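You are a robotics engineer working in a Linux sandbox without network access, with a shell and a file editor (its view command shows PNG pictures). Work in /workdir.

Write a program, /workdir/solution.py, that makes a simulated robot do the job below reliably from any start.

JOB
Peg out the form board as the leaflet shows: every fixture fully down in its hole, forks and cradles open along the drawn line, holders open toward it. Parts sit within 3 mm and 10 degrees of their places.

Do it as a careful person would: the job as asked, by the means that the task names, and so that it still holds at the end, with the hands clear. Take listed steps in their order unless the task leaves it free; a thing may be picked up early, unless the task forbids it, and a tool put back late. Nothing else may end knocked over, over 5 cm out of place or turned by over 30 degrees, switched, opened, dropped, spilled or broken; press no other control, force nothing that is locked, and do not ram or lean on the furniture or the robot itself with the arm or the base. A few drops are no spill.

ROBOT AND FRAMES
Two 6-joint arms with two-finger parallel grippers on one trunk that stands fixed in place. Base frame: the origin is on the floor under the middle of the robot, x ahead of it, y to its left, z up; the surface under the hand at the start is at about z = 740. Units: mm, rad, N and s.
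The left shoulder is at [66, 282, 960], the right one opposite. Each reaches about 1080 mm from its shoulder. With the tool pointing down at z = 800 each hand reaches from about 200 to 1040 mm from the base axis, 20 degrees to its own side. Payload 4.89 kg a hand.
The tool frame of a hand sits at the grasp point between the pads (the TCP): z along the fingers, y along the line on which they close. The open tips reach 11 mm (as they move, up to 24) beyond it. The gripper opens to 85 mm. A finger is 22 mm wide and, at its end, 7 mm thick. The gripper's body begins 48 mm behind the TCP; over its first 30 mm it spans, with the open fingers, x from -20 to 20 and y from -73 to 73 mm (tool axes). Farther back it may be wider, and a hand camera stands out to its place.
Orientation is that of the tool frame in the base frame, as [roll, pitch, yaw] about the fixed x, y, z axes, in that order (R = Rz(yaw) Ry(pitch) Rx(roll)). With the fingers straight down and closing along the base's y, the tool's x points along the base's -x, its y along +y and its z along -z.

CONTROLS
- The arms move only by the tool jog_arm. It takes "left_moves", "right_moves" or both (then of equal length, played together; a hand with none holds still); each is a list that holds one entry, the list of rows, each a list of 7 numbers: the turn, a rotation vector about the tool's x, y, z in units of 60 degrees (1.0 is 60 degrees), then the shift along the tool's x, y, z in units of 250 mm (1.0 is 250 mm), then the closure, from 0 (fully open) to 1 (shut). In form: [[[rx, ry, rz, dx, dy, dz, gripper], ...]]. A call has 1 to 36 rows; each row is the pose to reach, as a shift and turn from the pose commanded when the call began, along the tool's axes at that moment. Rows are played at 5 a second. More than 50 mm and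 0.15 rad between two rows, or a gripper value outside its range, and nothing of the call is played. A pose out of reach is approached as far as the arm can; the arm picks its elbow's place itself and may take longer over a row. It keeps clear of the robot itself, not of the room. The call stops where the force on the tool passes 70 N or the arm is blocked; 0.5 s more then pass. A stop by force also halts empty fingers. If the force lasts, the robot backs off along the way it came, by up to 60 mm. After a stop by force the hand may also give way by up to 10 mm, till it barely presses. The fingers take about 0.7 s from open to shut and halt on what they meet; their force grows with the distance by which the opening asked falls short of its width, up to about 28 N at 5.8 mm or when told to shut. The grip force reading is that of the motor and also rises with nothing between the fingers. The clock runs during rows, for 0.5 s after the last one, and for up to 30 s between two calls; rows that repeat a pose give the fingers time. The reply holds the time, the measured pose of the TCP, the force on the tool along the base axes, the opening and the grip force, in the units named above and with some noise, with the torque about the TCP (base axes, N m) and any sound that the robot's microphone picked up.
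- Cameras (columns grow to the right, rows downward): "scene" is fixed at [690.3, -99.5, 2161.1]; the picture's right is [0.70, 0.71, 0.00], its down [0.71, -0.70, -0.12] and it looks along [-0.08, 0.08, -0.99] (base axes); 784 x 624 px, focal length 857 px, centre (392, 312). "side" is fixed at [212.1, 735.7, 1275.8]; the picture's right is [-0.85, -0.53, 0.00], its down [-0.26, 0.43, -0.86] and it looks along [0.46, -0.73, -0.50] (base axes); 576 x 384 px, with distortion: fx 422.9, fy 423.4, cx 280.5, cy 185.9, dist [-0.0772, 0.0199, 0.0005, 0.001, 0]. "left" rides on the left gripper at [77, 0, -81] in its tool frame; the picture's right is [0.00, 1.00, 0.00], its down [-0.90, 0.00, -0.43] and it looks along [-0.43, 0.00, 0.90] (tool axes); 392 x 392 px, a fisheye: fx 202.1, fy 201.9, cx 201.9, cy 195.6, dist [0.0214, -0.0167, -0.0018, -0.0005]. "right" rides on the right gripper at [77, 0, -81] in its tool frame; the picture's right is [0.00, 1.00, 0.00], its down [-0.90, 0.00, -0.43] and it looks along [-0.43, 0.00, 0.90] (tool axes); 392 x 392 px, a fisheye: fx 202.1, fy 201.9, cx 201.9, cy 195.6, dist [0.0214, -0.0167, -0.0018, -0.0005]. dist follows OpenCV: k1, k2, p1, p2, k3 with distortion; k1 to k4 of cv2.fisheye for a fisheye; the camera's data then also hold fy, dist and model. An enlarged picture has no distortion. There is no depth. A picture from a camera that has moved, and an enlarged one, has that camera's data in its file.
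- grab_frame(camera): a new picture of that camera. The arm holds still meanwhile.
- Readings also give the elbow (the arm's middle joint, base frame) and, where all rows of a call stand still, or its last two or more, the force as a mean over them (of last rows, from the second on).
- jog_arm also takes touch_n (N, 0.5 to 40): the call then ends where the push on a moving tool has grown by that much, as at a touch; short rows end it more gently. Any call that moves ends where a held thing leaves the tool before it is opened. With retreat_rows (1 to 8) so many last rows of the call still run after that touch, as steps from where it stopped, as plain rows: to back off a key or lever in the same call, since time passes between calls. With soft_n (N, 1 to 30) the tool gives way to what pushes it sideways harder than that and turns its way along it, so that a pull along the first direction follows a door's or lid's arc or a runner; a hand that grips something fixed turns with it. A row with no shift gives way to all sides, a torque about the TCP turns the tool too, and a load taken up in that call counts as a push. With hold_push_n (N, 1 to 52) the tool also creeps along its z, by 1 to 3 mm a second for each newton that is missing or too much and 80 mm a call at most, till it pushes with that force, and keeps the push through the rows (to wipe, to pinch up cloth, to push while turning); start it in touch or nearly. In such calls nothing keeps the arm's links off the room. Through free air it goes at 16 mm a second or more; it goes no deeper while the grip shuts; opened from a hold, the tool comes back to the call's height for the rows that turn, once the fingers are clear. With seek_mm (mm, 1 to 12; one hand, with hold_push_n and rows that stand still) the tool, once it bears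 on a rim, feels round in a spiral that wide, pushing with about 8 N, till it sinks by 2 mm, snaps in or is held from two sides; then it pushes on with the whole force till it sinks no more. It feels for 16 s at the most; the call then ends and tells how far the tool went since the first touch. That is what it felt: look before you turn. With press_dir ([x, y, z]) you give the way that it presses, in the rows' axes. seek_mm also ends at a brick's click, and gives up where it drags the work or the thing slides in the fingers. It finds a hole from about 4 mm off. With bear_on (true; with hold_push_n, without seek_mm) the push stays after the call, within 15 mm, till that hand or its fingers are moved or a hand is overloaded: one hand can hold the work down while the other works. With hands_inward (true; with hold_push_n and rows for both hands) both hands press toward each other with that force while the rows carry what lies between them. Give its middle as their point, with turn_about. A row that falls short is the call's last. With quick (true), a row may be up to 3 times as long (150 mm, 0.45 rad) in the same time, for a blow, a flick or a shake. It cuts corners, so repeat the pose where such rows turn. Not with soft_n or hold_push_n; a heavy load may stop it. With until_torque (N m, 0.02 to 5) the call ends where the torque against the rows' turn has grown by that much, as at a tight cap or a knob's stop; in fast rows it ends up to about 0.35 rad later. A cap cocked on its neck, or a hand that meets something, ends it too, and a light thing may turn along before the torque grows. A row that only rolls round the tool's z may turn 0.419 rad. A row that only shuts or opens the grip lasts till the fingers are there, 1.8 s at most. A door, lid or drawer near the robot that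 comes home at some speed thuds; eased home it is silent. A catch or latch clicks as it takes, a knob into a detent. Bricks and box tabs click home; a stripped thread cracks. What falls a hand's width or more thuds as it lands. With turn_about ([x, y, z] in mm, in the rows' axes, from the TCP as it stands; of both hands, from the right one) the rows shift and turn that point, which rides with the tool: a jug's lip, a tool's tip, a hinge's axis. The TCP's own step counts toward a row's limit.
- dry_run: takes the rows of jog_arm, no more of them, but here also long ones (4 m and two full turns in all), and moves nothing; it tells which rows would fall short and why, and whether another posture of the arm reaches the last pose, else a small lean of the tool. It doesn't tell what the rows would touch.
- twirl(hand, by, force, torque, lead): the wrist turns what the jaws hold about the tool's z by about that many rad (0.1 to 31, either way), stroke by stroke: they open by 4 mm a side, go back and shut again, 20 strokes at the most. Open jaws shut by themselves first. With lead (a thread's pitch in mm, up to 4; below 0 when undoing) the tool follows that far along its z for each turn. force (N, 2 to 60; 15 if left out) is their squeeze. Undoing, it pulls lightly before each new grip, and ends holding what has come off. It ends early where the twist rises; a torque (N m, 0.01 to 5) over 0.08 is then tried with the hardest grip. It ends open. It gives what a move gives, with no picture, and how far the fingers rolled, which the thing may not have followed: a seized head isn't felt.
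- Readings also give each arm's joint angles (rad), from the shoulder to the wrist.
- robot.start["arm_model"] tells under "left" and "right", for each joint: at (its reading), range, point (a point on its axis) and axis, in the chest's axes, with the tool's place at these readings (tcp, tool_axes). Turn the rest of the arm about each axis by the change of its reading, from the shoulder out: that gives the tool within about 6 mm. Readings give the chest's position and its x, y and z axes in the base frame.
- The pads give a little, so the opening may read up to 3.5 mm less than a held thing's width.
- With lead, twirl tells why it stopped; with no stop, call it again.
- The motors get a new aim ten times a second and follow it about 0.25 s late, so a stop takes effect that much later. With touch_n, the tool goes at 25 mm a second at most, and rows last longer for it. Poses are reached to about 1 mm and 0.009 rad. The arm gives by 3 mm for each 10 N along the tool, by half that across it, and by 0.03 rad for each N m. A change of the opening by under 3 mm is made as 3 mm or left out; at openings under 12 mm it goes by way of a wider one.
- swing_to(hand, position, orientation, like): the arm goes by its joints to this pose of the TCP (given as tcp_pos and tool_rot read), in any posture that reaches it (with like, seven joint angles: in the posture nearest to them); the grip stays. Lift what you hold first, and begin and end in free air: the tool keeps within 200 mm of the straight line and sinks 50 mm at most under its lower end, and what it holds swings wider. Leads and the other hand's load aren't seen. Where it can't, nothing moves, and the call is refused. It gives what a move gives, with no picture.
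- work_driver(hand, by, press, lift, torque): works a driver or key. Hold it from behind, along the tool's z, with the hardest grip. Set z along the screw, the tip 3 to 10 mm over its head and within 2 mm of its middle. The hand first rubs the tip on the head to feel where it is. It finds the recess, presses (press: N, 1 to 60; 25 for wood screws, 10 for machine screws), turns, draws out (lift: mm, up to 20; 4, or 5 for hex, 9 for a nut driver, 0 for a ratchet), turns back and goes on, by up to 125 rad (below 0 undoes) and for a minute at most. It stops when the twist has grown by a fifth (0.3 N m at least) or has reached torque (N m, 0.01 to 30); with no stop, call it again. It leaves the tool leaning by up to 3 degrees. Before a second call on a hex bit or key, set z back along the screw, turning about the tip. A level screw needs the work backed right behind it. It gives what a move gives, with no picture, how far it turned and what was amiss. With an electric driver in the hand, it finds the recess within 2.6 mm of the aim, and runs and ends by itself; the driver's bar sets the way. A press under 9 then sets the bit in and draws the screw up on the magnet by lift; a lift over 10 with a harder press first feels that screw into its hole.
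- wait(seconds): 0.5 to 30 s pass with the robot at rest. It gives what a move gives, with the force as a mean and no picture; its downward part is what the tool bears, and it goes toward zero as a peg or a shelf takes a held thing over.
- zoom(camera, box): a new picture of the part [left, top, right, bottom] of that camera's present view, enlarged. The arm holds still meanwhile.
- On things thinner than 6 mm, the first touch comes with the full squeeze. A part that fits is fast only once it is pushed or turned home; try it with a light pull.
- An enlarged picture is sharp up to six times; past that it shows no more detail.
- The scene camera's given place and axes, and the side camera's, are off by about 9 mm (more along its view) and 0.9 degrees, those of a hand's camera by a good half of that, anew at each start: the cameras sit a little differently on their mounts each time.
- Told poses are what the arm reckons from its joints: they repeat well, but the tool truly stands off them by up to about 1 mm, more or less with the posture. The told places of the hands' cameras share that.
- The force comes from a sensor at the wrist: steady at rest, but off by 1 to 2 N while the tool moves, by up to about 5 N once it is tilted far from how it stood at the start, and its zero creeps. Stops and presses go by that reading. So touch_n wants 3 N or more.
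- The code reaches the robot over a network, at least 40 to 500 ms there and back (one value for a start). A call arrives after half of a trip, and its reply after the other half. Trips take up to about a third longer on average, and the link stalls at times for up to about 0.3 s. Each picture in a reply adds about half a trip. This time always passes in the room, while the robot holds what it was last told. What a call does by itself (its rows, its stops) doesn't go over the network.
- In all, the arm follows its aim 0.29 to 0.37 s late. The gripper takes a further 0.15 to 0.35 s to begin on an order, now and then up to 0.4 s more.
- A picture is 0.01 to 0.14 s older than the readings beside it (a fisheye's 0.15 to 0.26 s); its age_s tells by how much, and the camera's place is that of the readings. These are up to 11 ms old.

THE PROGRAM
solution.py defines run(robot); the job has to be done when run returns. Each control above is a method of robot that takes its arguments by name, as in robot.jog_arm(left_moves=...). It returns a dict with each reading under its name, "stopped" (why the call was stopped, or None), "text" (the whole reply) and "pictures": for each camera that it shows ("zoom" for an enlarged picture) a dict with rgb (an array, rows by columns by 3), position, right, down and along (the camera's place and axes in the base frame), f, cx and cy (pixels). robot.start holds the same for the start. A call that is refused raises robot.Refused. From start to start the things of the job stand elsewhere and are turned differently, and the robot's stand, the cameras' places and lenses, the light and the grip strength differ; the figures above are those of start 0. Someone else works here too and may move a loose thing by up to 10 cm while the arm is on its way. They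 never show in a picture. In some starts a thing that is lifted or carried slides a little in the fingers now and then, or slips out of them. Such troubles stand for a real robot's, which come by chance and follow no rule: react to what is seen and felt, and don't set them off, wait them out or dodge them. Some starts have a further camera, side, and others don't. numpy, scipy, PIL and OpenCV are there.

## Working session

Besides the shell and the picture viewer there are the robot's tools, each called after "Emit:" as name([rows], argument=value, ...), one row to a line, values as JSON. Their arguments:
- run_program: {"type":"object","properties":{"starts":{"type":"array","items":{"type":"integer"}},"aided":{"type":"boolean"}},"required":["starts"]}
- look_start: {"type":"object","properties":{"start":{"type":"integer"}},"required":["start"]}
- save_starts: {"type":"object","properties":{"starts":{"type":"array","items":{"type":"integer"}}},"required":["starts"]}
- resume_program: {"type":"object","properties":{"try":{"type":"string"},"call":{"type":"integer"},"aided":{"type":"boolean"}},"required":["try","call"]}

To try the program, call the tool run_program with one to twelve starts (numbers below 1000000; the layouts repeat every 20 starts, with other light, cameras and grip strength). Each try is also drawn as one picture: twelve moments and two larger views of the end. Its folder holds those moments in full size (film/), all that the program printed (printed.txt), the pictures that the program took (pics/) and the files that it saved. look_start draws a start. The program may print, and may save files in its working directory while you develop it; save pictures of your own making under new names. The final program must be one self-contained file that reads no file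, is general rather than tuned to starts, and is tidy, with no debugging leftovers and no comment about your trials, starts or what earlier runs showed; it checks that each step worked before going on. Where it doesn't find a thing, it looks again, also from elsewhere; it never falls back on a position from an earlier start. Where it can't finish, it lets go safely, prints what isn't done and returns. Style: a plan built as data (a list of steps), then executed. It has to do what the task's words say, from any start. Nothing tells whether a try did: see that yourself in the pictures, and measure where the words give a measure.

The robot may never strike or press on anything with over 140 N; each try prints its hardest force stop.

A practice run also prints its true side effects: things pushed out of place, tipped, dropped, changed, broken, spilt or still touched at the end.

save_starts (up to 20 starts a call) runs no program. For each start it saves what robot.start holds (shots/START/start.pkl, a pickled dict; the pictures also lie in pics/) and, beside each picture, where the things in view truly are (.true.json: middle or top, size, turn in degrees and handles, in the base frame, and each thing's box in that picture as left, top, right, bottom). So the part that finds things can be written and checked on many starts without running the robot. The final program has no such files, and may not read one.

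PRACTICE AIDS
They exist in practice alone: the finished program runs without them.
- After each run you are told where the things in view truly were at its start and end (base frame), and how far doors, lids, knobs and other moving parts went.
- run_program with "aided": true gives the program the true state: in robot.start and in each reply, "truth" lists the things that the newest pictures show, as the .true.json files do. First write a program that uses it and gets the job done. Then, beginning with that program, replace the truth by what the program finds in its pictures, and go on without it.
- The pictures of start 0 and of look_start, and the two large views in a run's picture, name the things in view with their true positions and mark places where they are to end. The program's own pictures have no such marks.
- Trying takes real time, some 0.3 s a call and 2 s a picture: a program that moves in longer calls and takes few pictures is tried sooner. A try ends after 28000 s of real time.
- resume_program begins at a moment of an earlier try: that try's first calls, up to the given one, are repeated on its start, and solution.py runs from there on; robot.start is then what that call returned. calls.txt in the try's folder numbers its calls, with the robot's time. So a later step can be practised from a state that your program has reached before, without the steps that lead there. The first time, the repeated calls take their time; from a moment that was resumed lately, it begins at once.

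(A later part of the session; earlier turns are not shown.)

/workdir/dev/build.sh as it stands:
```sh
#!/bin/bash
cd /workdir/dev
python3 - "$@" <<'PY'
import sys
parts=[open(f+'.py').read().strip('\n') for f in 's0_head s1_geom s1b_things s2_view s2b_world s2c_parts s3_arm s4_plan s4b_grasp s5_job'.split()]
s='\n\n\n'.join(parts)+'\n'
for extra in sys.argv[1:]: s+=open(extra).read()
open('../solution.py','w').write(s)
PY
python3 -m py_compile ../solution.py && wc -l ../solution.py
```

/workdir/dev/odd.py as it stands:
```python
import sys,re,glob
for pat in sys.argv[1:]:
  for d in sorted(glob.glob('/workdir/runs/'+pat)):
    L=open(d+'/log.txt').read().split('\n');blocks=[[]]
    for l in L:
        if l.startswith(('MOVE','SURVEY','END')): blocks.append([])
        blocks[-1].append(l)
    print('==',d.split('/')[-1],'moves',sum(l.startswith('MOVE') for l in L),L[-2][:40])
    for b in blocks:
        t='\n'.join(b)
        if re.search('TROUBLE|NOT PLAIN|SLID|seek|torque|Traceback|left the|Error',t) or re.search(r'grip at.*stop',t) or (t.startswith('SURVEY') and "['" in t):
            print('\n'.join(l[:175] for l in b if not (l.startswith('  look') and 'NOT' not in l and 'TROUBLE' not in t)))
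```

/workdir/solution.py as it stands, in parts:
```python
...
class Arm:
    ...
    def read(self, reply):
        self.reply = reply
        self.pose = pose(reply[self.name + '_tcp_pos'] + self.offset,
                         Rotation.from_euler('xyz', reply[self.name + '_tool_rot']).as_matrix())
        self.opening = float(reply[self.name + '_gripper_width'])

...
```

Emit:
run_program(starts=[33,40,41,42,43,44,45,46], aided=true)

```text
start 33: the program ran to its end; ended at 1149 s after 515 calls; force stops 0; side effects: none; picture: runs/016_start33/film.png
truly, at the start (base frame, mm): form board middle [605.0, -20.0, 749.0], turned -90.0 degrees; plug holder middle [521.0, 325.0, 770.0], turned -90.0 degrees; plug holder middle [577.0, 275.0, 770.0], turned 0.0 degrees; plug holder middle [622.0, 182.0, 755.0], turned 1.0 degrees; switch holder middle [466.0, 184.0, 751.0], turned -144.0 degrees; switch holder middle [633.0, 325.0, 770.0], turned -90.0 degrees; switch holder middle [708.0, 182.0, 756.0], turned 90.0 degrees; ferrite cradle middle [577.0, 391.0, 753.0], turned -66.0 degrees; ferrite cradle middle [577.0, 225.0, 768.0], turned 0.0 degrees; corner post middle [521.0, -265.0, 775.0], turned -90.0 degrees; corner post middle [521.0, -365.0, 775.0], turned 0.0 degrees; corner post middle [485.0, -300.0, 766.0], turned 31.0 degrees; corner post middle [633.0, -265.0, 775.0], turned 0.0 degrees; routing fork middle [633.0, -365.0, 777.0], turned -90.0 degrees; routing fork middle [689.0, -315.0, 777.0], turned 0.0 degrees; routing fork middle [521.0, -315.0, 777.0], turned -90.0 degrees
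truly, at the end (base frame, mm): form board middle [605.0, -20.0, 749.0], turned -90.0 degrees; plug holder middle [515.0, 138.0, 767.0], turned -90.0 degrees; plug holder middle [605.0, 138.0, 767.0], turned -90.0 degrees; plug holder middle [695.0, 137.0, 767.0], turned -90.0 degrees; switch holder middle [695.0, -177.0, 767.0], turned 90.0 degrees; switch holder middle [605.0, -177.0, 767.0], turned 90.0 degrees; switch holder middle [515.0, -177.0, 767.0], turned 90.0 degrees; ferrite cradle middle [695.0, 93.0, 765.0], turned -90.0 degrees; ferrite cradle middle [605.0, 93.0, 765.0], turned -90.0 degrees; corner post middle [695.0, -87.0, 773.0], turned -90.0 degrees; corner post middle [515.0, 3.0, 773.0], turned 1.0 degrees; corner post middle [515.0, -87.0, 773.0], turned 94.0 degrees; corner post middle [695.0, 3.0, 773.0], turned 1.0 degrees; routing fork middle [605.0, -132.0, 774.0], turned 90.0 degrees; routing fork middle [560.0, 3.0, 774.0], turned 0.0 degrees; routing fork middle [515.0, 48.0, 774.0], turned 90.0 degrees
switch holder: the part was not where it had been
The form board is pegged out.

start 40: the program ran to its end; ended at 1361 s after 551 calls; force stops 0; side effects: none; picture: runs/016_start40/film.png
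truly, at the start (base frame, mm): form board middle [655.0, -20.0, 749.0], turned -90.0 degrees; plug holder middle [537.0, 293.0, 761.0], turned -8.0 degrees; plug holder middle [569.0, 401.0, 750.0], turned -167.0 degrees; plug holder middle [683.0, 225.0, 770.0], turned -90.0 degrees; switch holder middle [571.0, 225.0, 770.0], turned -180.0 degrees; switch holder middle [686.0, 386.0, 754.0], turned -1.0 degrees; switch holder middle [739.0, 275.0, 770.0], turned -180.0 degrees; ferrite cradle middle [809.0, 214.0, 753.0], turned 23.0 degrees; ferrite cradle middle [627.0, 225.0, 768.0], turned 0.0 degrees; corner post middle [553.0, -232.0, 766.0], turned 155.0 degrees; corner post middle [498.0, -367.0, 750.0], turned -87.0 degrees; corner post middle [558.0, -414.0, 750.0], turned -87.0 degrees; corner post middle [717.0, -232.0, 766.0], turned -119.0 degrees; routing fork middle [683.0, -365.0, 777.0], turned -90.0 degrees; routing fork middle [739.0, -315.0, 777.0], turned 0.0 degrees; routing fork middle [571.0, -315.0, 777.0], turned -90.0 degrees
truly, at the end (base frame, mm): form board middle [655.0, -20.0, 749.0], turned -90.0 degrees; plug holder middle [565.0, 137.0, 767.0], turned -90.0 degrees; plug holder middle [655.0, 138.0, 767.0], turned -89.0 degrees; plug holder middle [745.0, 138.0, 767.0], turned -90.0 degrees; switch holder middle [565.0, -177.0, 767.0], turned 91.0 degrees; switch holder middle [745.0, -177.0, 767.0], turned 90.0 degrees; switch holder middle [655.0, -177.0, 767.0], turned 90.0 degrees; ferrite cradle middle [745.0, 92.0, 765.0], turned 90.0 degrees; ferrite cradle middle [655.0, 93.0, 765.0], turned -90.0 degrees; corner post middle [745.0, -87.0, 773.0], turned -176.0 degrees; corner post middle [565.0, 3.0, 773.0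], turned -177.0 degrees; corner post middle [745.0, 3.0, 773.0], turned 5.0 degrees; corner post middle [565.0, -87.0, 773.0], turned -86.0 degrees; routing fork middle [655.0, -132.0, 774.0], turned 90.0 degrees; routing fork middle [610.0, 3.0, 774.0], turned 0.0 degrees; routing fork middle [565.0, 47.0, 774.0], turned 90.0 degrees
The form board is pegged out.

start 41: the program ran to its end; ended at 1822 s after 784 calls; force stops 0; side effects: none; picture: runs/016_start41/film.png
truly, at the start (base frame, mm): form board middle [655.0, -20.0, 749.0], turned -90.0 degrees; plug holder middle [491.0, 324.0, 750.0], turned 102.0 degrees; plug holder middle [810.0, 294.0, 750.0], turned -130.0 degrees; plug holder middle [769.0, 185.0, 751.0], turned 144.0 degrees; switch holder middle [589.0, 184.0, 751.0], turned 168.0 degrees; switch holder middle [656.0, 393.0, 751.0], turned 75.0 degrees; switch holder middle [739.0, 275.0, 770.0], turned 180.0 degrees; ferrite cradle middle [571.0, 275.0, 768.0], turned -90.0 degrees; ferrite cradle middle [627.0, 225.0, 768.0], turned 0.0 degrees; corner post middle [672.0, -233.0, 766.0], turned 130.0 degrees; corner post middle [610.0, -231.0, 766.0], turned -91.0 degrees; corner post middle [612.0, -397.0, 766.0], turned -77.0 degrees; corner post middle [760.0, -216.0, 757.0], turned 165.0 degrees; routing fork middle [683.0, -365.0, 777.0], turned -90.0 degrees; routing fork middle [739.0, -315.0, 777.0], turned 0.0 degrees; routing fork middle [571.0, -315.0, 777.0], turned -90.0 degrees
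truly, at the end (base frame, mm): form board middle [655.0, -20.0, 749.0], turned -90.0 degrees; plug holder middle [655.0, 138.0, 767.0], turned -91.0 degrees; plug holder middle [565.0, 138.0, 767.0], turned -90.0 degrees; plug holder middle [745.0, 138.0, 767.0], turned -90.0 degrees; switch holder middle [745.0, -178.0, 767.0], turned 90.0 degrees; switch holder middle [655.0, -177.0, 767.0], turned 91.0 degrees; switch holder middle [565.0, -177.0, 767.0], turned 90.0 degrees; ferrite cradle middle [655.0, 93.0, 765.0], turned -90.0 degrees; ferrite cradle middle [745.0, 93.0, 765.0], turned -90.0 degrees; corner post middle [745.0, -88.0, 773.0], turned -179.0 degrees; corner post middle [565.0, -88.0, 773.0], turned 4.0 degrees; corner post middle [745.0, 3.0, 773.0], turned -5.0 degrees; corner post middle [565.0, 3.0, 773.0], turned 92.0 degrees; routing fork middle [655.0, -133.0, 774.0], turned 91.0 degrees; routing fork middle [610.0, 3.0, 774.0], turned 0.0 degrees; routing fork middle [565.0, 47.0, 774.0], turned 90.0 degrees
plug holder: the part was not where it had been
plug holder: the part slipped out of the fingers
switch holder: the part slipped out of the fingers
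The form board is pegged out.

start 42: the program ran to its end; ended at 1110 s after 502 calls; force stops 0; side effects: none; picture: runs/016_start42/film.png
truly, at the start (base frame, mm): form board middle [655.0, -20.0, 749.0], turned -90.0 degrees; plug holder middle [536.0, 207.0, 761.0], turned -128.0 degrees; plug holder middle [688.0, 413.0, 751.0], turned 95.0 degrees; plug holder middle [685.0, 226.0, 770.0], turned -90.0 degrees; switch holder middle [579.0, 183.0, 757.0], turned -3.0 degrees; switch holder middle [778.0, 401.0, 751.0], turned -111.0 degrees; switch holder middle [740.0, 276.0, 770.0], turned -180.0 degrees; ferrite cradle middle [572.0, 276.0, 768.0], turned -90.0 degrees; ferrite cradle middle [729.0, 184.0, 754.0], turned 175.0 degrees; corner post middle [498.0, -360.0, 750.0], turned -89.0 degrees; corner post middle [774.0, -233.0, 766.0], turned 8.0 degrees; corner post middle [627.0, -315.0, 776.0], turned -90.0 degrees; corner post middle [575.0, -397.0, 766.0], turned -61.0 degrees; routing fork middle [683.0, -365.0, 777.0], turned -90.0 degrees; routing fork middle [739.0, -315.0, 777.0], turned 0.0 degrees; routing fork middle [571.0, -315.0, 777.0], turned -90.0 degrees
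truly, at the end (base frame, mm): form board middle [655.0, -20.0, 749.0], turned -90.0 degrees; plug holder middle [745.0, 138.0, 767.0], turned -90.0 degrees; plug holder middle [565.0, 138.0, 767.0], turned -90.0 degrees; plug holder middle [655.0, 138.0, 767.0], turned -90.0 degrees; switch holder middle [745.0, -177.0, 767.0], turned 90.0 degrees; switch holder middle [655.0, -177.0, 767.0], turned 90.0 degrees; switch holder middle [565.0, -177.0, 767.0], turned 90.0 degrees; ferrite cradle middle [655.0, 92.0, 765.0], turned -90.0 degrees; ferrite cradle middle [745.0, 93.0, 765.0], turned -90.0 degrees; corner post middle [745.0, 3.0, 773.0], turned 175.0 degrees; corner post middle [745.0, -87.0, 773.0], turned -4.0 degrees; corner post middle [565.0, -88.0, 773.0], turned -89.0 degrees; corner post middle [565.0, 3.0, 773.0], turned -92.0 degrees; routing fork middle [655.0, -132.0, 774.0], turned 90.0 degrees; routing fork middle [610.0, 3.0, 774.0], turned 0.0 degrees; routing fork middle [565.0, 47.0, 774.0], turned 90.0 degrees
The form board is pegged out.

start 43: the program ran to its end; ended at 1015 s after 489 calls; force stops 0; side effects: none; picture: runs/016_start43/film.png
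truly, at the start (base frame, mm): form board middle [605.0, -70.0, 749.0], turned -90.0 degrees; plug holder middle [676.0, 308.0, 761.0], turned -44.0 degrees; plug holder middle [487.0, 149.0, 761.0], turned -167.0 degrees; plug holder middle [635.0, 163.0, 770.0], turned -94.0 degrees; switch holder middle [555.0, 308.0, 761.0], turned -49.0 degrees; switch holder middle [494.0, 309.0, 761.0], turned 86.0 degrees; switch holder middle [571.0, 334.0, 751.0], turned -25.0 degrees; ferrite cradle middle [527.0, 220.0, 768.0], turned -94.0 degrees; ferrite cradle middle [579.0, 166.0, 768.0], turned -4.0 degrees; corner post middle [515.0, -453.0, 750.0], turned -76.0 degrees; corner post middle [584.0, -448.0, 766.0], turned -85.0 degrees; corner post middle [623.0, -448.0, 766.0], turned -112.0 degrees; corner post middle [485.0, -336.0, 766.0], turned -96.0 degrees; routing fork middle [633.0, -415.0, 777.0], turned -90.0 degrees; routing fork middle [689.0, -365.0, 777.0], turned 0.0 degrees; routing fork middle [521.0, -365.0, 777.0], turned -90.0 degrees
truly, at the end (base frame, mm): form board middle [605.0, -70.0, 749.0], turned -90.0 degrees; plug holder middle [515.0, 88.0, 767.0], turned -90.0 degrees; plug holder middle [605.0, 88.0, 767.0], turned -90.0 degrees; plug holder middle [695.0, 88.0, 767.0], turned -90.0 degrees; switch holder middle [515.0, -227.0, 767.0], turned 90.0 degrees; switch holder middle [605.0, -228.0, 767.0], turned 90.0 degrees; switch holder middle [695.0, -227.0, 767.0], turned 89.0 degrees; ferrite cradle middle [605.0, 42.0, 765.0], turned -90.0 degrees; ferrite cradle middle [695.0, 42.0, 765.0], turned -90.0 degrees; corner post middle [515.0, -137.0, 773.0], turned 87.0 degrees; corner post middle [695.0, -47.0, 773.0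], turned 94.0 degrees; corner post middle [515.0, -47.0, 773.0], turned -87.0 degrees; corner post middle [695.0, -137.0, 773.0], turned -94.0 degrees; routing fork middle [605.0, -183.0, 774.0], turned 90.0 degrees; routing fork middle [560.0, -47.0, 774.0], turned 0.0 degrees; routing fork middle [515.0, -3.0, 774.0], turned 90.0 degrees
The form board is pegged out.

start 44: the program ran to its end; ended at 1138 s after 538 calls; force stops 0; side effects: none; picture: runs/016_start44/film.png
truly, at the start (base frame, mm): form board middle [655.0, 30.0, 749.0], turned -90.0 degrees; plug holder middle [621.0, 455.0, 751.0], turned -113.0 degrees; plug holder middle [695.0, 442.0, 750.0], turned 11.0 degrees; plug holder middle [738.0, 241.0, 761.0], turned 72.0 degrees; switch holder middle [536.0, 266.0, 761.0], turned 176.0 degrees; switch holder middle [827.0, 400.0, 754.0], turned -77.0 degrees; switch holder middle [739.0, 325.0, 770.0], turned -180.0 degrees; ferrite cradle middle [502.0, 337.0, 750.0], turned -104.0 degrees; ferrite cradle middle [627.0, 375.0, 768.0], turned 175.0 degrees; corner post middle [577.0, -210.0, 775.0], turned -91.0 degrees; corner post middle [684.0, -348.0, 766.0], turned -103.0 degrees; corner post middle [632.0, -262.0, 775.0], turned -91.0 degrees; corner post middle [689.0, -213.0, 775.0], turned -1.0 degrees; routing fork middle [687.0, -313.0, 777.0], turned -91.0 degrees; routing fork middle [744.0, -264.0, 777.0], turned -1.0 degrees; routing fork middle [576.0, -260.0, 777.0], turned -91.0 degrees
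truly, at the end (base frame, mm): form board middle [655.0, 30.0, 749.0], turned -90.0 degrees; plug holder middle [745.0, 188.0, 767.0], turned -90.0 degrees; plug holder middle [655.0, 188.0, 767.0], turned -90.0 degrees; plug holder middle [565.0, 188.0, 767.0], turned -90.0 degrees; switch holder middle [655.0, -128.0, 767.0], turned 90.0 degrees; switch holder middle [745.0, -128.0, 767.0], turned 90.0 degrees; switch holder middle [565.0, -127.0, 767.0], turned 89.0 degrees; ferrite cradle middle [745.0, 143.0, 765.0], turned 90.0 degrees; ferrite cradle middle [655.0, 142.0, 765.0], turned 90.0 degrees; corner post middle [565.0, -37.0, 773.0], turned -90.0 degrees; corner post middle [565.0, 53.0, 773.0], turned 94.0 degrees; corner post middle [745.0, 52.0, 773.0], turned -90.0 degrees; corner post middle [745.0, -38.0, 773.0], turned 0.0 degrees; routing fork middle [655.0, -82.0, 774.0], turned 90.0 degrees; routing fork middle [610.0, 52.0, 774.0], turned 0.0 degrees; routing fork middle [565.0, 97.0, 774.0], turned -90.0 degrees
cradle: the part was not where it had been
The form board is pegged out.

start 45: the program ran to its end; ended at 1328 s after 650 calls; force stops 0; side effects: none; picture: runs/016_start45/film.png
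truly, at the start (base frame, mm): form board middle [755.0, 80.0, 749.0], turned -90.0 degrees; plug holder middle [671.0, 425.0, 770.0], turned -90.0 degrees; plug holder middle [805.0, 493.0, 750.0], turned -152.0 degrees; plug holder middle [783.0, 325.0, 770.0], turned -90.0 degrees; switch holder middle [769.0, 281.0, 754.0], turned -111.0 degrees; switch holder middle [762.0, 494.0, 751.0], turned 73.0 degrees; switch holder middle [874.0, 301.0, 761.0], turned -12.0 degrees; ferrite cradle middle [584.0, 364.0, 753.0], turned 28.0 degrees; ferrite cradle middle [914.0, 364.0, 750.0], turned -115.0 degrees; corner post middle [851.0, -299.0, 766.0], turned 91.0 degrees; corner post middle [671.0, -265.0, 775.0], turned 0.0 degrees; corner post middle [727.0, -215.0, 775.0], turned -90.0 degrees; corner post middle [783.0, -165.0, 775.0], turned 0.0 degrees; routing fork middle [783.0, -265.0, 777.0], turned -90.0 degrees; routing fork middle [839.0, -215.0, 777.0], turned 0.0 degrees; routing fork middle [671.0, -215.0, 777.0], turned -90.0 degrees
truly, at the end (base frame, mm): form board middle [755.0, 80.0, 749.0], turned -90.0 degrees; plug holder middle [845.0, 238.0, 767.0], turned -90.0 degrees; plug holder middle [665.0, 237.0, 767.0], turned -90.0 degrees; plug holder middle [755.0, 237.0, 767.0], turned -90.0 degrees; switch holder middle [845.0, -77.0, 767.0], turned 90.0 degrees; switch holder middle [665.0, -78.0, 767.0], turned 90.0 degrees; switch holder middle [755.0, -78.0, 767.0], turned 90.0 degrees; ferrite cradle middle [755.0, 192.0, 765.0], turned -90.0 degrees; ferrite cradle middle [845.0, 193.0, 765.0], turned -90.0 degrees; corner post middle [845.0, 102.0, 773.0], turned 86.0 degrees; corner post middle [665.0, 12.0, 773.0], turned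 5.0 degrees; corner post middle [665.0, 103.0, 773.0], turned -90.0 degrees; corner post middle [845.0, 13.0, 773.0], turned 0.0 degrees; routing fork middle [755.0, -33.0, 774.0], turned -90.0 degrees; routing fork middle [800.0, 103.0, 774.0], turned 0.0 degrees; routing fork middle [665.0, 147.0, 774.0], turned -90.0 degrees
switch holder: the part slipped out of the fingers
switch holder: the part was not where it had been
switch holder: the part slipped out of the fingers
post: the part slipped out of the fingers
The form board is pegged out.

start 46: the program ran to its end; ended at 1190 s after 462 calls; force stops 0; side effects: none; picture: runs/016_start46/film.png
truly, at the start (base frame, mm): form board middle [755.0, 30.0, 749.0], turned -90.0 degrees; plug holder middle [732.0, 452.0, 751.0], turned 62.0 degrees; plug holder middle [727.0, 325.0, 770.0], turned 0.0 degrees; plug holder middle [783.0, 275.0, 770.0], turned -90.0 degrees; switch holder middle [692.0, 234.0, 756.0], turned 111.0 degrees; switch holder middle [763.0, 456.0, 751.0], turned -112.0 degrees; switch holder middle [917.0, 395.0, 754.0], turned 104.0 degrees; ferrite cradle middle [912.0, 294.0, 753.0], turned 28.0 degrees; ferrite cradle middle [604.0, 354.0, 753.0], turned -168.0 degrees; corner post middle [671.0, -215.0, 775.0], turned -90.0 degrees; corner post middle [671.0, -315.0, 775.0], turned 0.0 degrees; corner post middle [727.0, -265.0, 775.0], turned -90.0 degrees; corner post middle [855.0, -181.0, 766.0], turned 6.0 degrees; routing fork middle [783.0, -315.0, 777.0], turned -90.0 degrees; routing fork middle [839.0, -265.0, 777.0], turned 0.0 degrees; routing fork middle [671.0, -265.0, 777.0], turned -90.0 degrees
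truly, at the end (base frame, mm): form board middle [755.0, 30.0, 749.0], turned -90.0 degrees; plug holder middle [755.0, 188.0, 767.0], turned -90.0 degrees; plug holder middle [665.0, 188.0, 767.0], turned -90.0 degrees; plug holder middle [845.0, 188.0, 767.0], turned -90.0 degrees; switch holder middle [665.0, -127.0, 767.0], turned 90.0 degrees; switch holder middle [755.0, -127.0, 767.0], turned 90.0 degrees; switch holder middle [845.0, -128.0, 767.0], turned 90.0 degrees; ferrite cradle middle [845.0, 143.0, 765.0], turned 90.0 degrees; ferrite cradle middle [755.0, 143.0, 765.0], turned 89.0 degrees; corner post middle [665.0, -38.0, 773.0], turned -90.0 degrees; corner post middle [665.0, 52.0, 773.0], turned 0.0 degrees; corner post middle [845.0, 53.0, 773.0], turned -91.0 degrees; corner post middle [845.0, -38.0, 773.0], turned 5.0 degrees; routing fork middle [755.0, -82.0, 774.0], turned 90.0 degrees; routing fork middle [710.0, 52.0, 774.0], turned -1.0 degrees; routing fork middle [665.0, 97.0, 774.0], turned -90.0 degrees
The form board is pegged out.
```

```bash
cd /workdir/dev; python3 odd.py '016_start33' '016_start41' '016_start44' '016_start45' | cut -c1-170 | head -230
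```

```text
== 016_start33 moves 22 END real 1103 cpu 175 pics 193
MOVE t346 l sw:L90(-138,204,-6) h-144 xz-1.0 -> table(-205,-9) c3.52 w28/38 tilt 1/0 tipz 21 cam 0
  look#14 s-76 o0.05 c0.00 (1.2,1.5,0.0)r(0.0,-0.0,0.3) NOT PLAIN
  TROUBLE the part was not where it had been [[-138.0, 204.0, -6.0]]
SURVEY#15 [ 16. 315.] 24 parts 19 -> 19 fitted 4 ['sw:L89(-184,169,-7) h-144 xz-1.0']
MOVE t692 r po:up(-120,-280,9) y58 -> T(-90,-68) c1.02 w19/29 tilt 0/0 tipz 18 cam 0
  grip at (0.1,-0.1,-0.7)r(0.1,0.0,0.0) w29.1 
  board (-0.1,0.1,0.0) -0.04 3
  hand w18.3 #37 s64 o0.82 c0.99 (0.3,0.1,0.2)r(0.0,-0.0,-0.0) 
      TRUE (-0.2,0.1,-0.2) tilt 0 
  lower (0.6,-0.1,11.3) stop
    play ['hold_push_n', 'until_torque'] t726 z-5.1 w18.3  the torque grew by the amount asked; the commande
    play ['hold_push_n'] t728 z-5.9 w18.3 None
== 016_start41 moves 34 END real 1628 cpu 233 pics 271
MOVE t199 l pl:L88(-164,344,-8) h-168 xz-0.0 -> table(-205,-9) c3.47 w22/32 tilt 1/0 tipz 11 cam 0
  look#2 s-74 o0.03 c0.00 (0.1,-0.3,0.0)r(0.0,-0.0,0.3) NOT PLAIN
  TROUBLE the part was not where it had been [[-164.0, 344.0, -8.0]]
SURVEY#3 [ 15. 315.] 24 parts 19 -> 19 fitted 0 ['pl:L89(-104,418,-8) h-158 xz-0.0']
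MOVE t121 r pl:L90(-205,0,-8) h89 xz0.0 -> T(0,158) c1.77 w22/32 tilt 30/60 tipz 15 cam -87
  grip at (-0.3,0.2,-0.3)r(-0.1,-0.2,0.2) w32.0 
  board (0.4,-0.1,0.0) 0.07 3
  hand w21.9 #7 s62 o0.89 c0.99 (1.2,-0.3,0.5)r(-0.1,1.0,-0.1) 
      TRUE (2.7,-0.2,-0.3) tilt 4 SLID
  lower (1.2,0.3,1.6) stop
MOVE t405 r pl:L89(-205,89,-7) h90 xz1.0 -> T(90,158) c1.60 w20/30 tilt 45/45 tipz 15 cam -71
  look#22 s110 o0.94 c1.00 (0.1,-0.3,-0.0)r(-0.0,0.0,-0.0) 
  grip at (-0.2,-0.2,0.0)r(-0.2,0.4,-0.2) w28.7 
    play [] t628 z0.4 w0.0  the held thing left the tool; the commanded pose 
  TROUBLE the part slipped out of the fingers [[-154.0, -110.0, 61.0]]
SURVEY#23 [-235. -130.] 16 parts 18 -> 19 fitted 2 ['pl:L89(-181,-54,-8) h86 xz-0.0']
MOVE t945 l sw:L90(-205,89,-7) h90 xz1.0 -> spare(90,-113) c2.45 w28/38 tilt 45/45 tipz 15 cam 71
  look#44 s113 o0.96 c0.86 (-0.1,-1.8,-0.0)r(0.0,-0.0,-0.6) 
  grip at (0.6,0.3,0.1)r(0.1,-0.2,-0.1) w37.6 
    play [] t970 z0.6 w0.0  the held thing left the tool; the commanded pose 
  TROUBLE the part slipped out of the fingers [[-49.0, 3.0, 61.0]]
  board (0.5,-0.1,0.0) 0.06 244
SURVEY#45 [-0. -0.] 24 parts 18 -> 19 fitted 4 ['sw:L90(-94,-45,11) h156 xz1.0']
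MOVE t1028 r po:L57(104,-196,0) h88 xz-0.4 -> spare(-45,157) c1.64 w14/24 tilt 13/45 tipz 13 cam -71
  grip at (-0.3,-0.2,-0.2)r(0.1,0.1,0.1) w24.0 
  board (0.7,-0.4,-0.0) 0.14 6
  hand w13.9 #50 s58 o0.71 c0.85 (0.1,0.1,0.1)r(0.0,-0.0,-0.0) 
      TRUE (0.2,0.2,-0.2) tilt 1 
  lower (0.5,0.3,12.1) stop
    play ['hold_push_n'] t1128 z-0.2 w13.6 None
    play ['hold_push_n', 'seek_mm'] t1133 z-11.5 w13.6  it sank and bears again, or is held from two side
MOVE t1147 r po:up(17,-213,9) y-4 -> T(90,-68) c1.01 w19/29 tilt 0/0 tipz 18 cam 0
  grip at (-0.1,-0.5,0.4)r(-0.3,-0.1,0.0) w28.4 
  board (0.5,-0.1,0.0) 0.02 5
  hand w18.4 #62 s68 o0.84 c0.99 (0.7,-0.2,0.5)r(-0.0,-0.0,-0.0) 
      TRUE (0.2,0.4,0.5) tilt 1 
  lower (0.3,0.4,12.2) stop
    play ['hold_push_n', 'until_torque'] t1282 z-5.1 w18.4 None
    play ['hold_push_n'] t1284 z-5.9 w18.4 None
MOVE t1293 r po:up(-45,-211,9) y36 -> T(-90,-68) c1.05 w19/29 tilt 0/0 tipz 18 cam 0
  grip at (0.0,0.1,0.7)r(-0.0,0.0,0.0) w28.7 
  board (0.4,0.0,0.0) 0.02 4
  hand w18.4 #65 s69 o0.87 c0.99 (-0.1,-0.1,-0.0)r(-0.0,0.0,0.0) 
      TRUE (0.0,0.7,-0.9) tilt 1 
  lower (-0.9,0.2,11.3) stop
    play ['hold_push_n', 'until_torque'] t1324 z-5.8 w18.4  the torque grew by the amount asked; the commande
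    play ['hold_push_n'] t1326 z-5.9 w18.4 None
MOVE t1369 r po:up(-44,-377,9) y65 -> T(90,22) c1.09 w19/29 tilt 0/0 tipz 18 cam 0
  grip at (0.1,-0.6,0.4)r(0.1,0.1,0.0) w28.7 
  board (-0.4,-0.2,0.0) -0.00 4
  hand w18.4 #71 s61 o0.79 c0.99 (-0.4,0.1,-0.2)r(-0.0,-0.0,-0.0) 
      TRUE (0.1,0.6,-0.6) tilt 1 
  lower (0.4,0.6,11.3) stop
    play ['hold_push_n', 'until_torque'] t1403 z-3.6 w18.4 None
    play ['hold_push_n'] t1405 z-7.6 w18.4 None
MOVE t1414 r fo:seat(-84,-295,19) y89 -> T(-90,67) c0.20 w20/30 tilt 0/0 tipz 10 cam 0
  grip at (0.1,0.8,-0.6)r(0.3,-0.1,-0.1) w29.6 
  board (0.1,0.1,0.0) 0.03 3
  hand w20.1 #74 s70 o0.74 c0.81 (0.2,-0.2,4.1)r(-0.1,1.5,-0.2) 
      TRUE (0.8,0.1,3.0) tilt 0 SLID
  lower (-0.1,0.4,-0.3) 
MOVE t1519 r fo:seat(-29,-245,19) y0 -> T(0,-22) c0.18 w20/30 tilt 1/0 tipz 10 cam 0
  grip at (-0.8,-0.5,-0.3)r(-0.1,-0.1,0.0) w29.9 
  board (-0.0,-0.3,0.0) -0.02 6
  hand w20.1 #80 s76 o0.74 c0.81 (0.3,-0.2,5.0)r(-0.0,1.3,-0.1) 
       SLID
  board (-0.1,0.2,0.0) 0.01 6
  hand w20.1 #81 s74 o0.72 c0.83 (-0.3,-0.0,-0.2)r(0.0,0.0,-0.0) 
       
  lower (0.1,0.9,-0.9) 
== 016_start44 moves 23 END real 1145 cpu 184 pics 195
MOVE t540 l cr:L90(-153,307,-7) h165 xz-0.0 -> table(-205,-7) c3.43 w26/36 tilt 1/0 tipz 11 cam 0
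  look#28 s-69 o0.02 c0.00 (0.9,-0.2,0.0)r(0.0,0.0,0.2) NOT PLAIN
  TROUBLE the part was not where it had been [[-153.0, 307.0, -7.0]]
SURVEY#29 [ 15. 315.] 24 parts 19 -> 19 fitted 7 ['cr:L90(-192,391,-7) h167 xz-0.0']
MOVE t763 r po:up(29,-378,9) y26 -> T(-90,22) c1.06 w19/29 tilt 1/0 tipz 18 cam 0
  grip at (-0.6,-0.1,-0.6)r(0.0,-0.2,-0.1) w28.8 
  board (-0.2,-0.5,0.0) -0.00 5
  hand w18.3 #45 s76 o0.96 c0.99 (0.1,0.5,2.1)r(-0.8,0.8,0.0) 
      TRUE (0.3,0.3,-0.6) tilt 1 SLID
  lower (0.4,0.5,9.9) stop
    play ['hold_push_n', 'until_torque'] t807 z-4.3 w18.3  the torque grew by the amount asked; the commande
    play ['hold_push_n'] t809 z-4.9 w18.3 None
== 016_start45 moves 28 END real 1321 cpu 241 pics 245
MOVE t337 l sw:L89(14,200,-4) h-20 xz0.0 -> spare(-90,-112) c3.64 w22/32 tilt 30/60 tipz 13 cam -87
  look#16 s42 o0.80 c0.98 (0.1,0.4,0.0)r(0.0,0.0,-0.2) 
  grip at (-0.1,-0.0,-0.4)r(-0.2,0.4,0.2) w34.9 
    play [] t351 z23.1 w0.0  the held thing left the tool; the commanded pose 
  TROUBLE the part slipped out of the fingers [[30.0, 195.0, 59.0]]
SURVEY#17 [ 15. 315.] 24 parts 18 -> 19 fitted 4 ['sw:L89(50,198,-4) h32 xz0.0']
MOVE t430 l sw:L89(7,414,-7) h56 xz-1.0 -> spare(90,-112) c2.45 w28/38 tilt 44/45 tipz 13 cam -71
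  look#20 s-66 o0.09 c0.00 (0.4,0.5,-0.0)r(-0.0,0.0,1.1) NOT PLAIN
  TROUBLE the part was not where it had been [[7.0, 414.0, -7.0]]
SURVEY#21 [ 15. 315.] 24 parts 19 -> 19 fitted 4 ['sw:L89(60,409,-8) h67 xz-1.0']
MOVE t550 l sw:L90(-204,90,-4) h89 xz0.0 -> spare(90,-112) c2.50 w22/32 tilt 60/30 tipz 11 cam -50
  look#28 s74 o0.92 c0.99 (0.1,-0.3,-0.0)r(-0.0,0.0,-0.1) 
  grip at (-0.1,-0.1,-0.1)r(-0.0,-0.0,-0.3) w32.1 
    play [] t572 z-0.3 w0.0  the held thing left the tool; the commanded pose 
  TROUBLE the part slipped out of the fingers [[-134.0, 56.0, 60.0]]
  board (0.2,-0.1,0.0) -0.04 126
SURVEY#29 [-0. -0.] 12 parts 18 -> 19 fitted 5 ['sw:L108(-131,73,-1) h-179 xz-0.9']
MOVE t607 r sw:seat(90,-113,9) y-89 -> T(90,-158) c0.34 w28/38 tilt 0/0 tipz 9 cam 0
  grip at (-0.3,0.3,-0.0)r(0.2,0.2,0.2) w37.9 
  board (0.0,-0.2,0.0) -0.01 4
  hand w28.0 #34 s49 o0.60 c0.72 (-0.7,0.1,-0.5)r(0.0,0.0,-0.0) NOT PLAIN
      TRUE (0.5,0.0,-0.6) tilt 1 
  lower (-0.0,-0.3,0.5) 
MOVE t890 r po:seat(-84,-345,17) y0 -> T(-90,-68) c1.02 w19/29 tilt 0/0 tipz 16 cam 0
  grip at (-0.3,-0.4,-0.2)r(0.2,0.1,0.2) w28.8 
  board (-0.2,-0.1,0.0) 0.01 3
  hand w18.8 #48 s83 o0.93 c0.99 (8.6,0.2,17.7)r(-0.1,12.9,0.0) 
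      TRUE (5.4,0.3,16.2) tilt 13 SLID
  board (0.3,0.1,0.0) 0.02 6
  hand w18.8 #49 s80 o0.89 c0.99 (-0.1,-0.0,-0.0)r(-0.0,-0.0,0.0) 
      TRUE (0.3,0.0,-1.5) tilt 0 
  lower (0.2,0.0,-0.8) 
MOVE t962 r po:up(96,-379,8) y9 -> T(90,22) c1.21 w19/29 tilt 15/15 tipz 19 cam -26
  look#54 s88 o0.95 c0.99 (-0.1,0.0,-0.0)r(0.0,-0.0,0.9) 
  grip at (0.5,0.1,0.0)r(-0.1,0.1,0.0) w28.8 
    play [] t991 z-75.1 w0.0  the held thing left the tool; the commanded pose 
  TROUBLE the part slipped out of the fingers [[87.0, 21.0, 75.0]]
  board (0.0,-0.0,-0.0) -0.06 101
SURVEY#55 [0. 0.] 12 parts 18 -> 19 fitted 11 ['po:L91(74,-3,10) h-153 xz-0.9']
```

View /workdir/runs/016_start41/film.png

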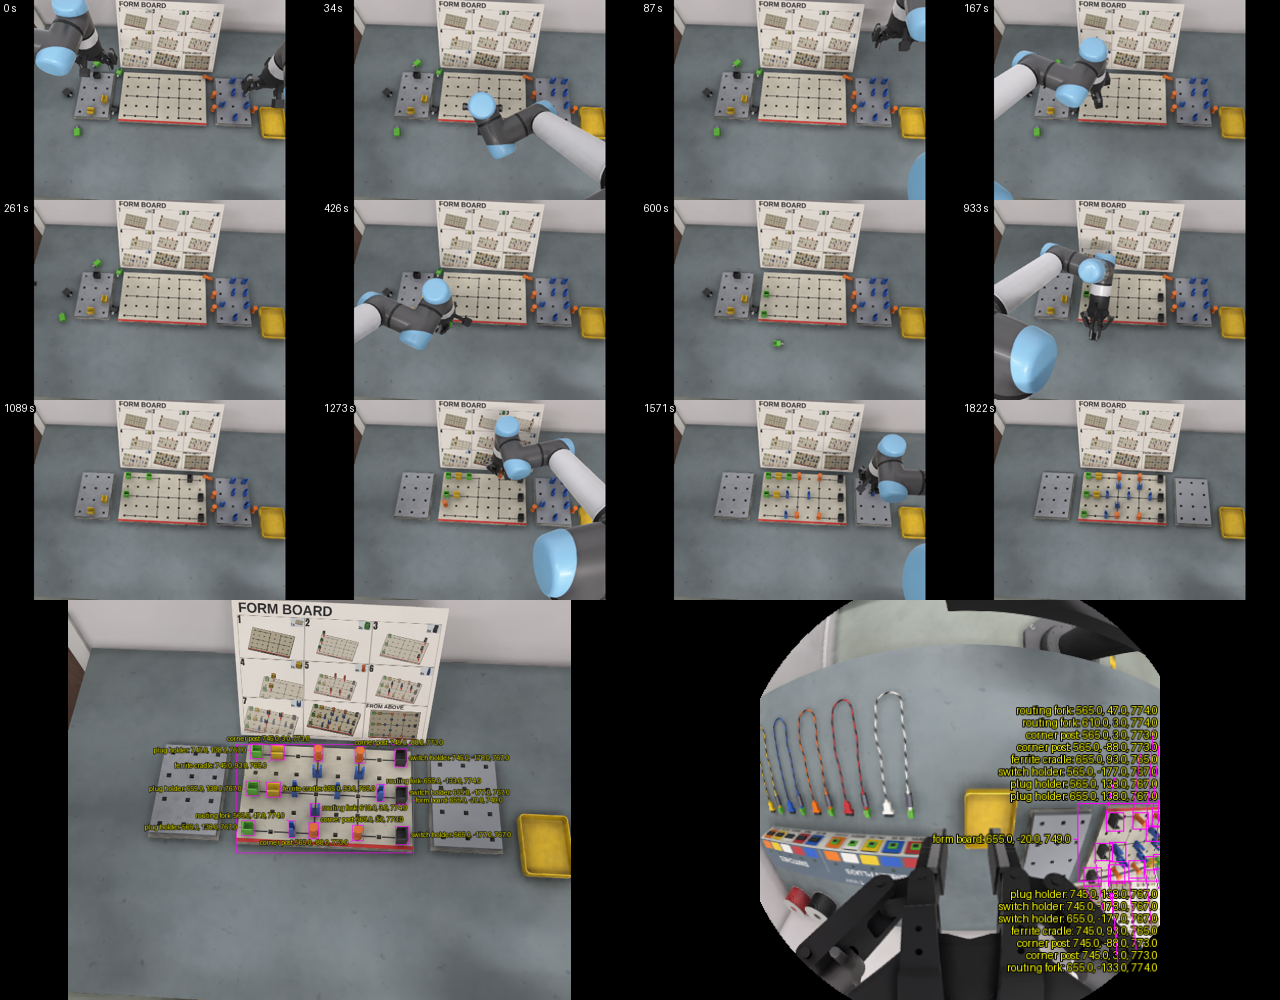

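```bash
cd /workdir/dev; awk 'length>120{print FILENAME":"FNR": "length": "$0}' s[0-9]*.py; python3 -m pyflakes --version 2>/dev/null; ./build.sh; python3 - <<'E'
import ast,re,collections
src=open('/workdir/solution.py').read()
tree=ast.parse(src)
names=collections.Counter(re.findall(r'[A-Za-z_]\w*',src))
defs=set()
for n in ast.walk(tree):
    if isinstance(n,(ast.FunctionDef,ast.ClassDef)): defs.add(n.name)
    if isinstance(n,ast.Name) and isinstance(n.ctx,ast.Store): defs.add(n.id)
    if isinstance(n,ast.Attribute) and isinstance(n.ctx,ast.Store): defs.add(n.attr)
    if isinstance(n,ast.arg): defs.add(n.arg)
print([d for d in defs if names[d]<2])
for f in ast.walk(tree):
    if isinstance(f,ast.FunctionDef):
        st={n.id for n in ast.walk(f) if isinstance(n,ast.Name) and isinstance(n.ctx,ast.Store)}|{a.arg for a in f.args.args}
        ld={n.id for n in ast.walk(f) if isinstance(n,ast.Name) and isinstance(n.ctx,ast.Load)}
        u=st-ld-{'_','self'}
        if u: print(f.name,u)
attrs={n.attr for n in ast.walk(tree) if isinstance(n,ast.Attribute) and isinstance(n.ctx,ast.Store)}
la={n.attr for n in ast.walk(tree) if isinstance(n,ast.Attribute) and isinstance(n.ctx,ast.Load)}
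print(attrs-la)
E
```

```text
s2_view.py:30: 121:             for frame, half in finger_boxes(opening) + body_boxes(opening)[:2] + [box((-30, 30), (-40, 40), (-95, -70))]:
s2_view.py:191: 121:             sharp = np.where((rim & (solid.owner[index] > 0))[:, None], 0.25 * sharp + np.minimum(drop * 2, 0.75), sharp)
s2b_world.py:50: 126:                 total += np.sum(seen * np.clip(sample(view.tint(colour), inner) - sample(view.tint(colour), outer), -1, 1), 1)
s2c_parts.py:145: 124:             T = pose(self.point + shifts[scores[n].argmax()] - turns[n] @ (solid.middle + (0, 0, PEG_LENGTH / 2)), turns[n])
s3_arm.py:177: 123:         reply = self.robot.zoom(camera=self.name, box=[round(u - half), round(w - half), round(u + half), round(w + half)])
s4_plan.py:9: 121:         self.obstacles = Obstacles(bench.boxes(but) + [box((250, 500), (-420 * arm.side, -640 * arm.side), (990, 1400))])
s4b_grasp.py:56: 127:             lays = across and (kind.solid.corners - apply(frame, tips)).dot(onward).max() > 11 * abs(frame[:3, 0] @ onward) + 2
s4b_grasp.py:58: 128:                 rows.append((pose(axes=turn('z', yaw)) @ tool, width, cost, seats, 4 * (180 * family + yaw) + 2 * seats + lays))
s4b_grasp.py:129: 124:         k = np.array([k for family in np.unique(families[order]) for k in order[families[order] == family][:12:4]] * 2, int)
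s4b_grasp.py:135: 122:         return [column[np.isfinite(costs)] for column in (held, widths[k], travels[n], seats[k] & (not self.skew), costs)]
s5_job.py:154: 121:             find_parts(bench, close, centre, zone.half, [] if fitted_too else list(filter(bench.is_fitted, bench.parts)))
s5_job.py:195: 125:         if not (arm.holding and self.travel(arm, shifted(goal @ grasp, LIFT * UP), load_boxes(part, grasp)) and arm.holding):
s5_job.py:312: 123:                 arm.follow([shifted(arm.told, (self.bench.table[2, 3] + 15 - arm.told[2, 3]) * UP)], step=5, touch_n=TOUCH)
1836 ../solution.py
['run', 'on_level']
outline_guesses {'row'}
{'height', 'but'}
```

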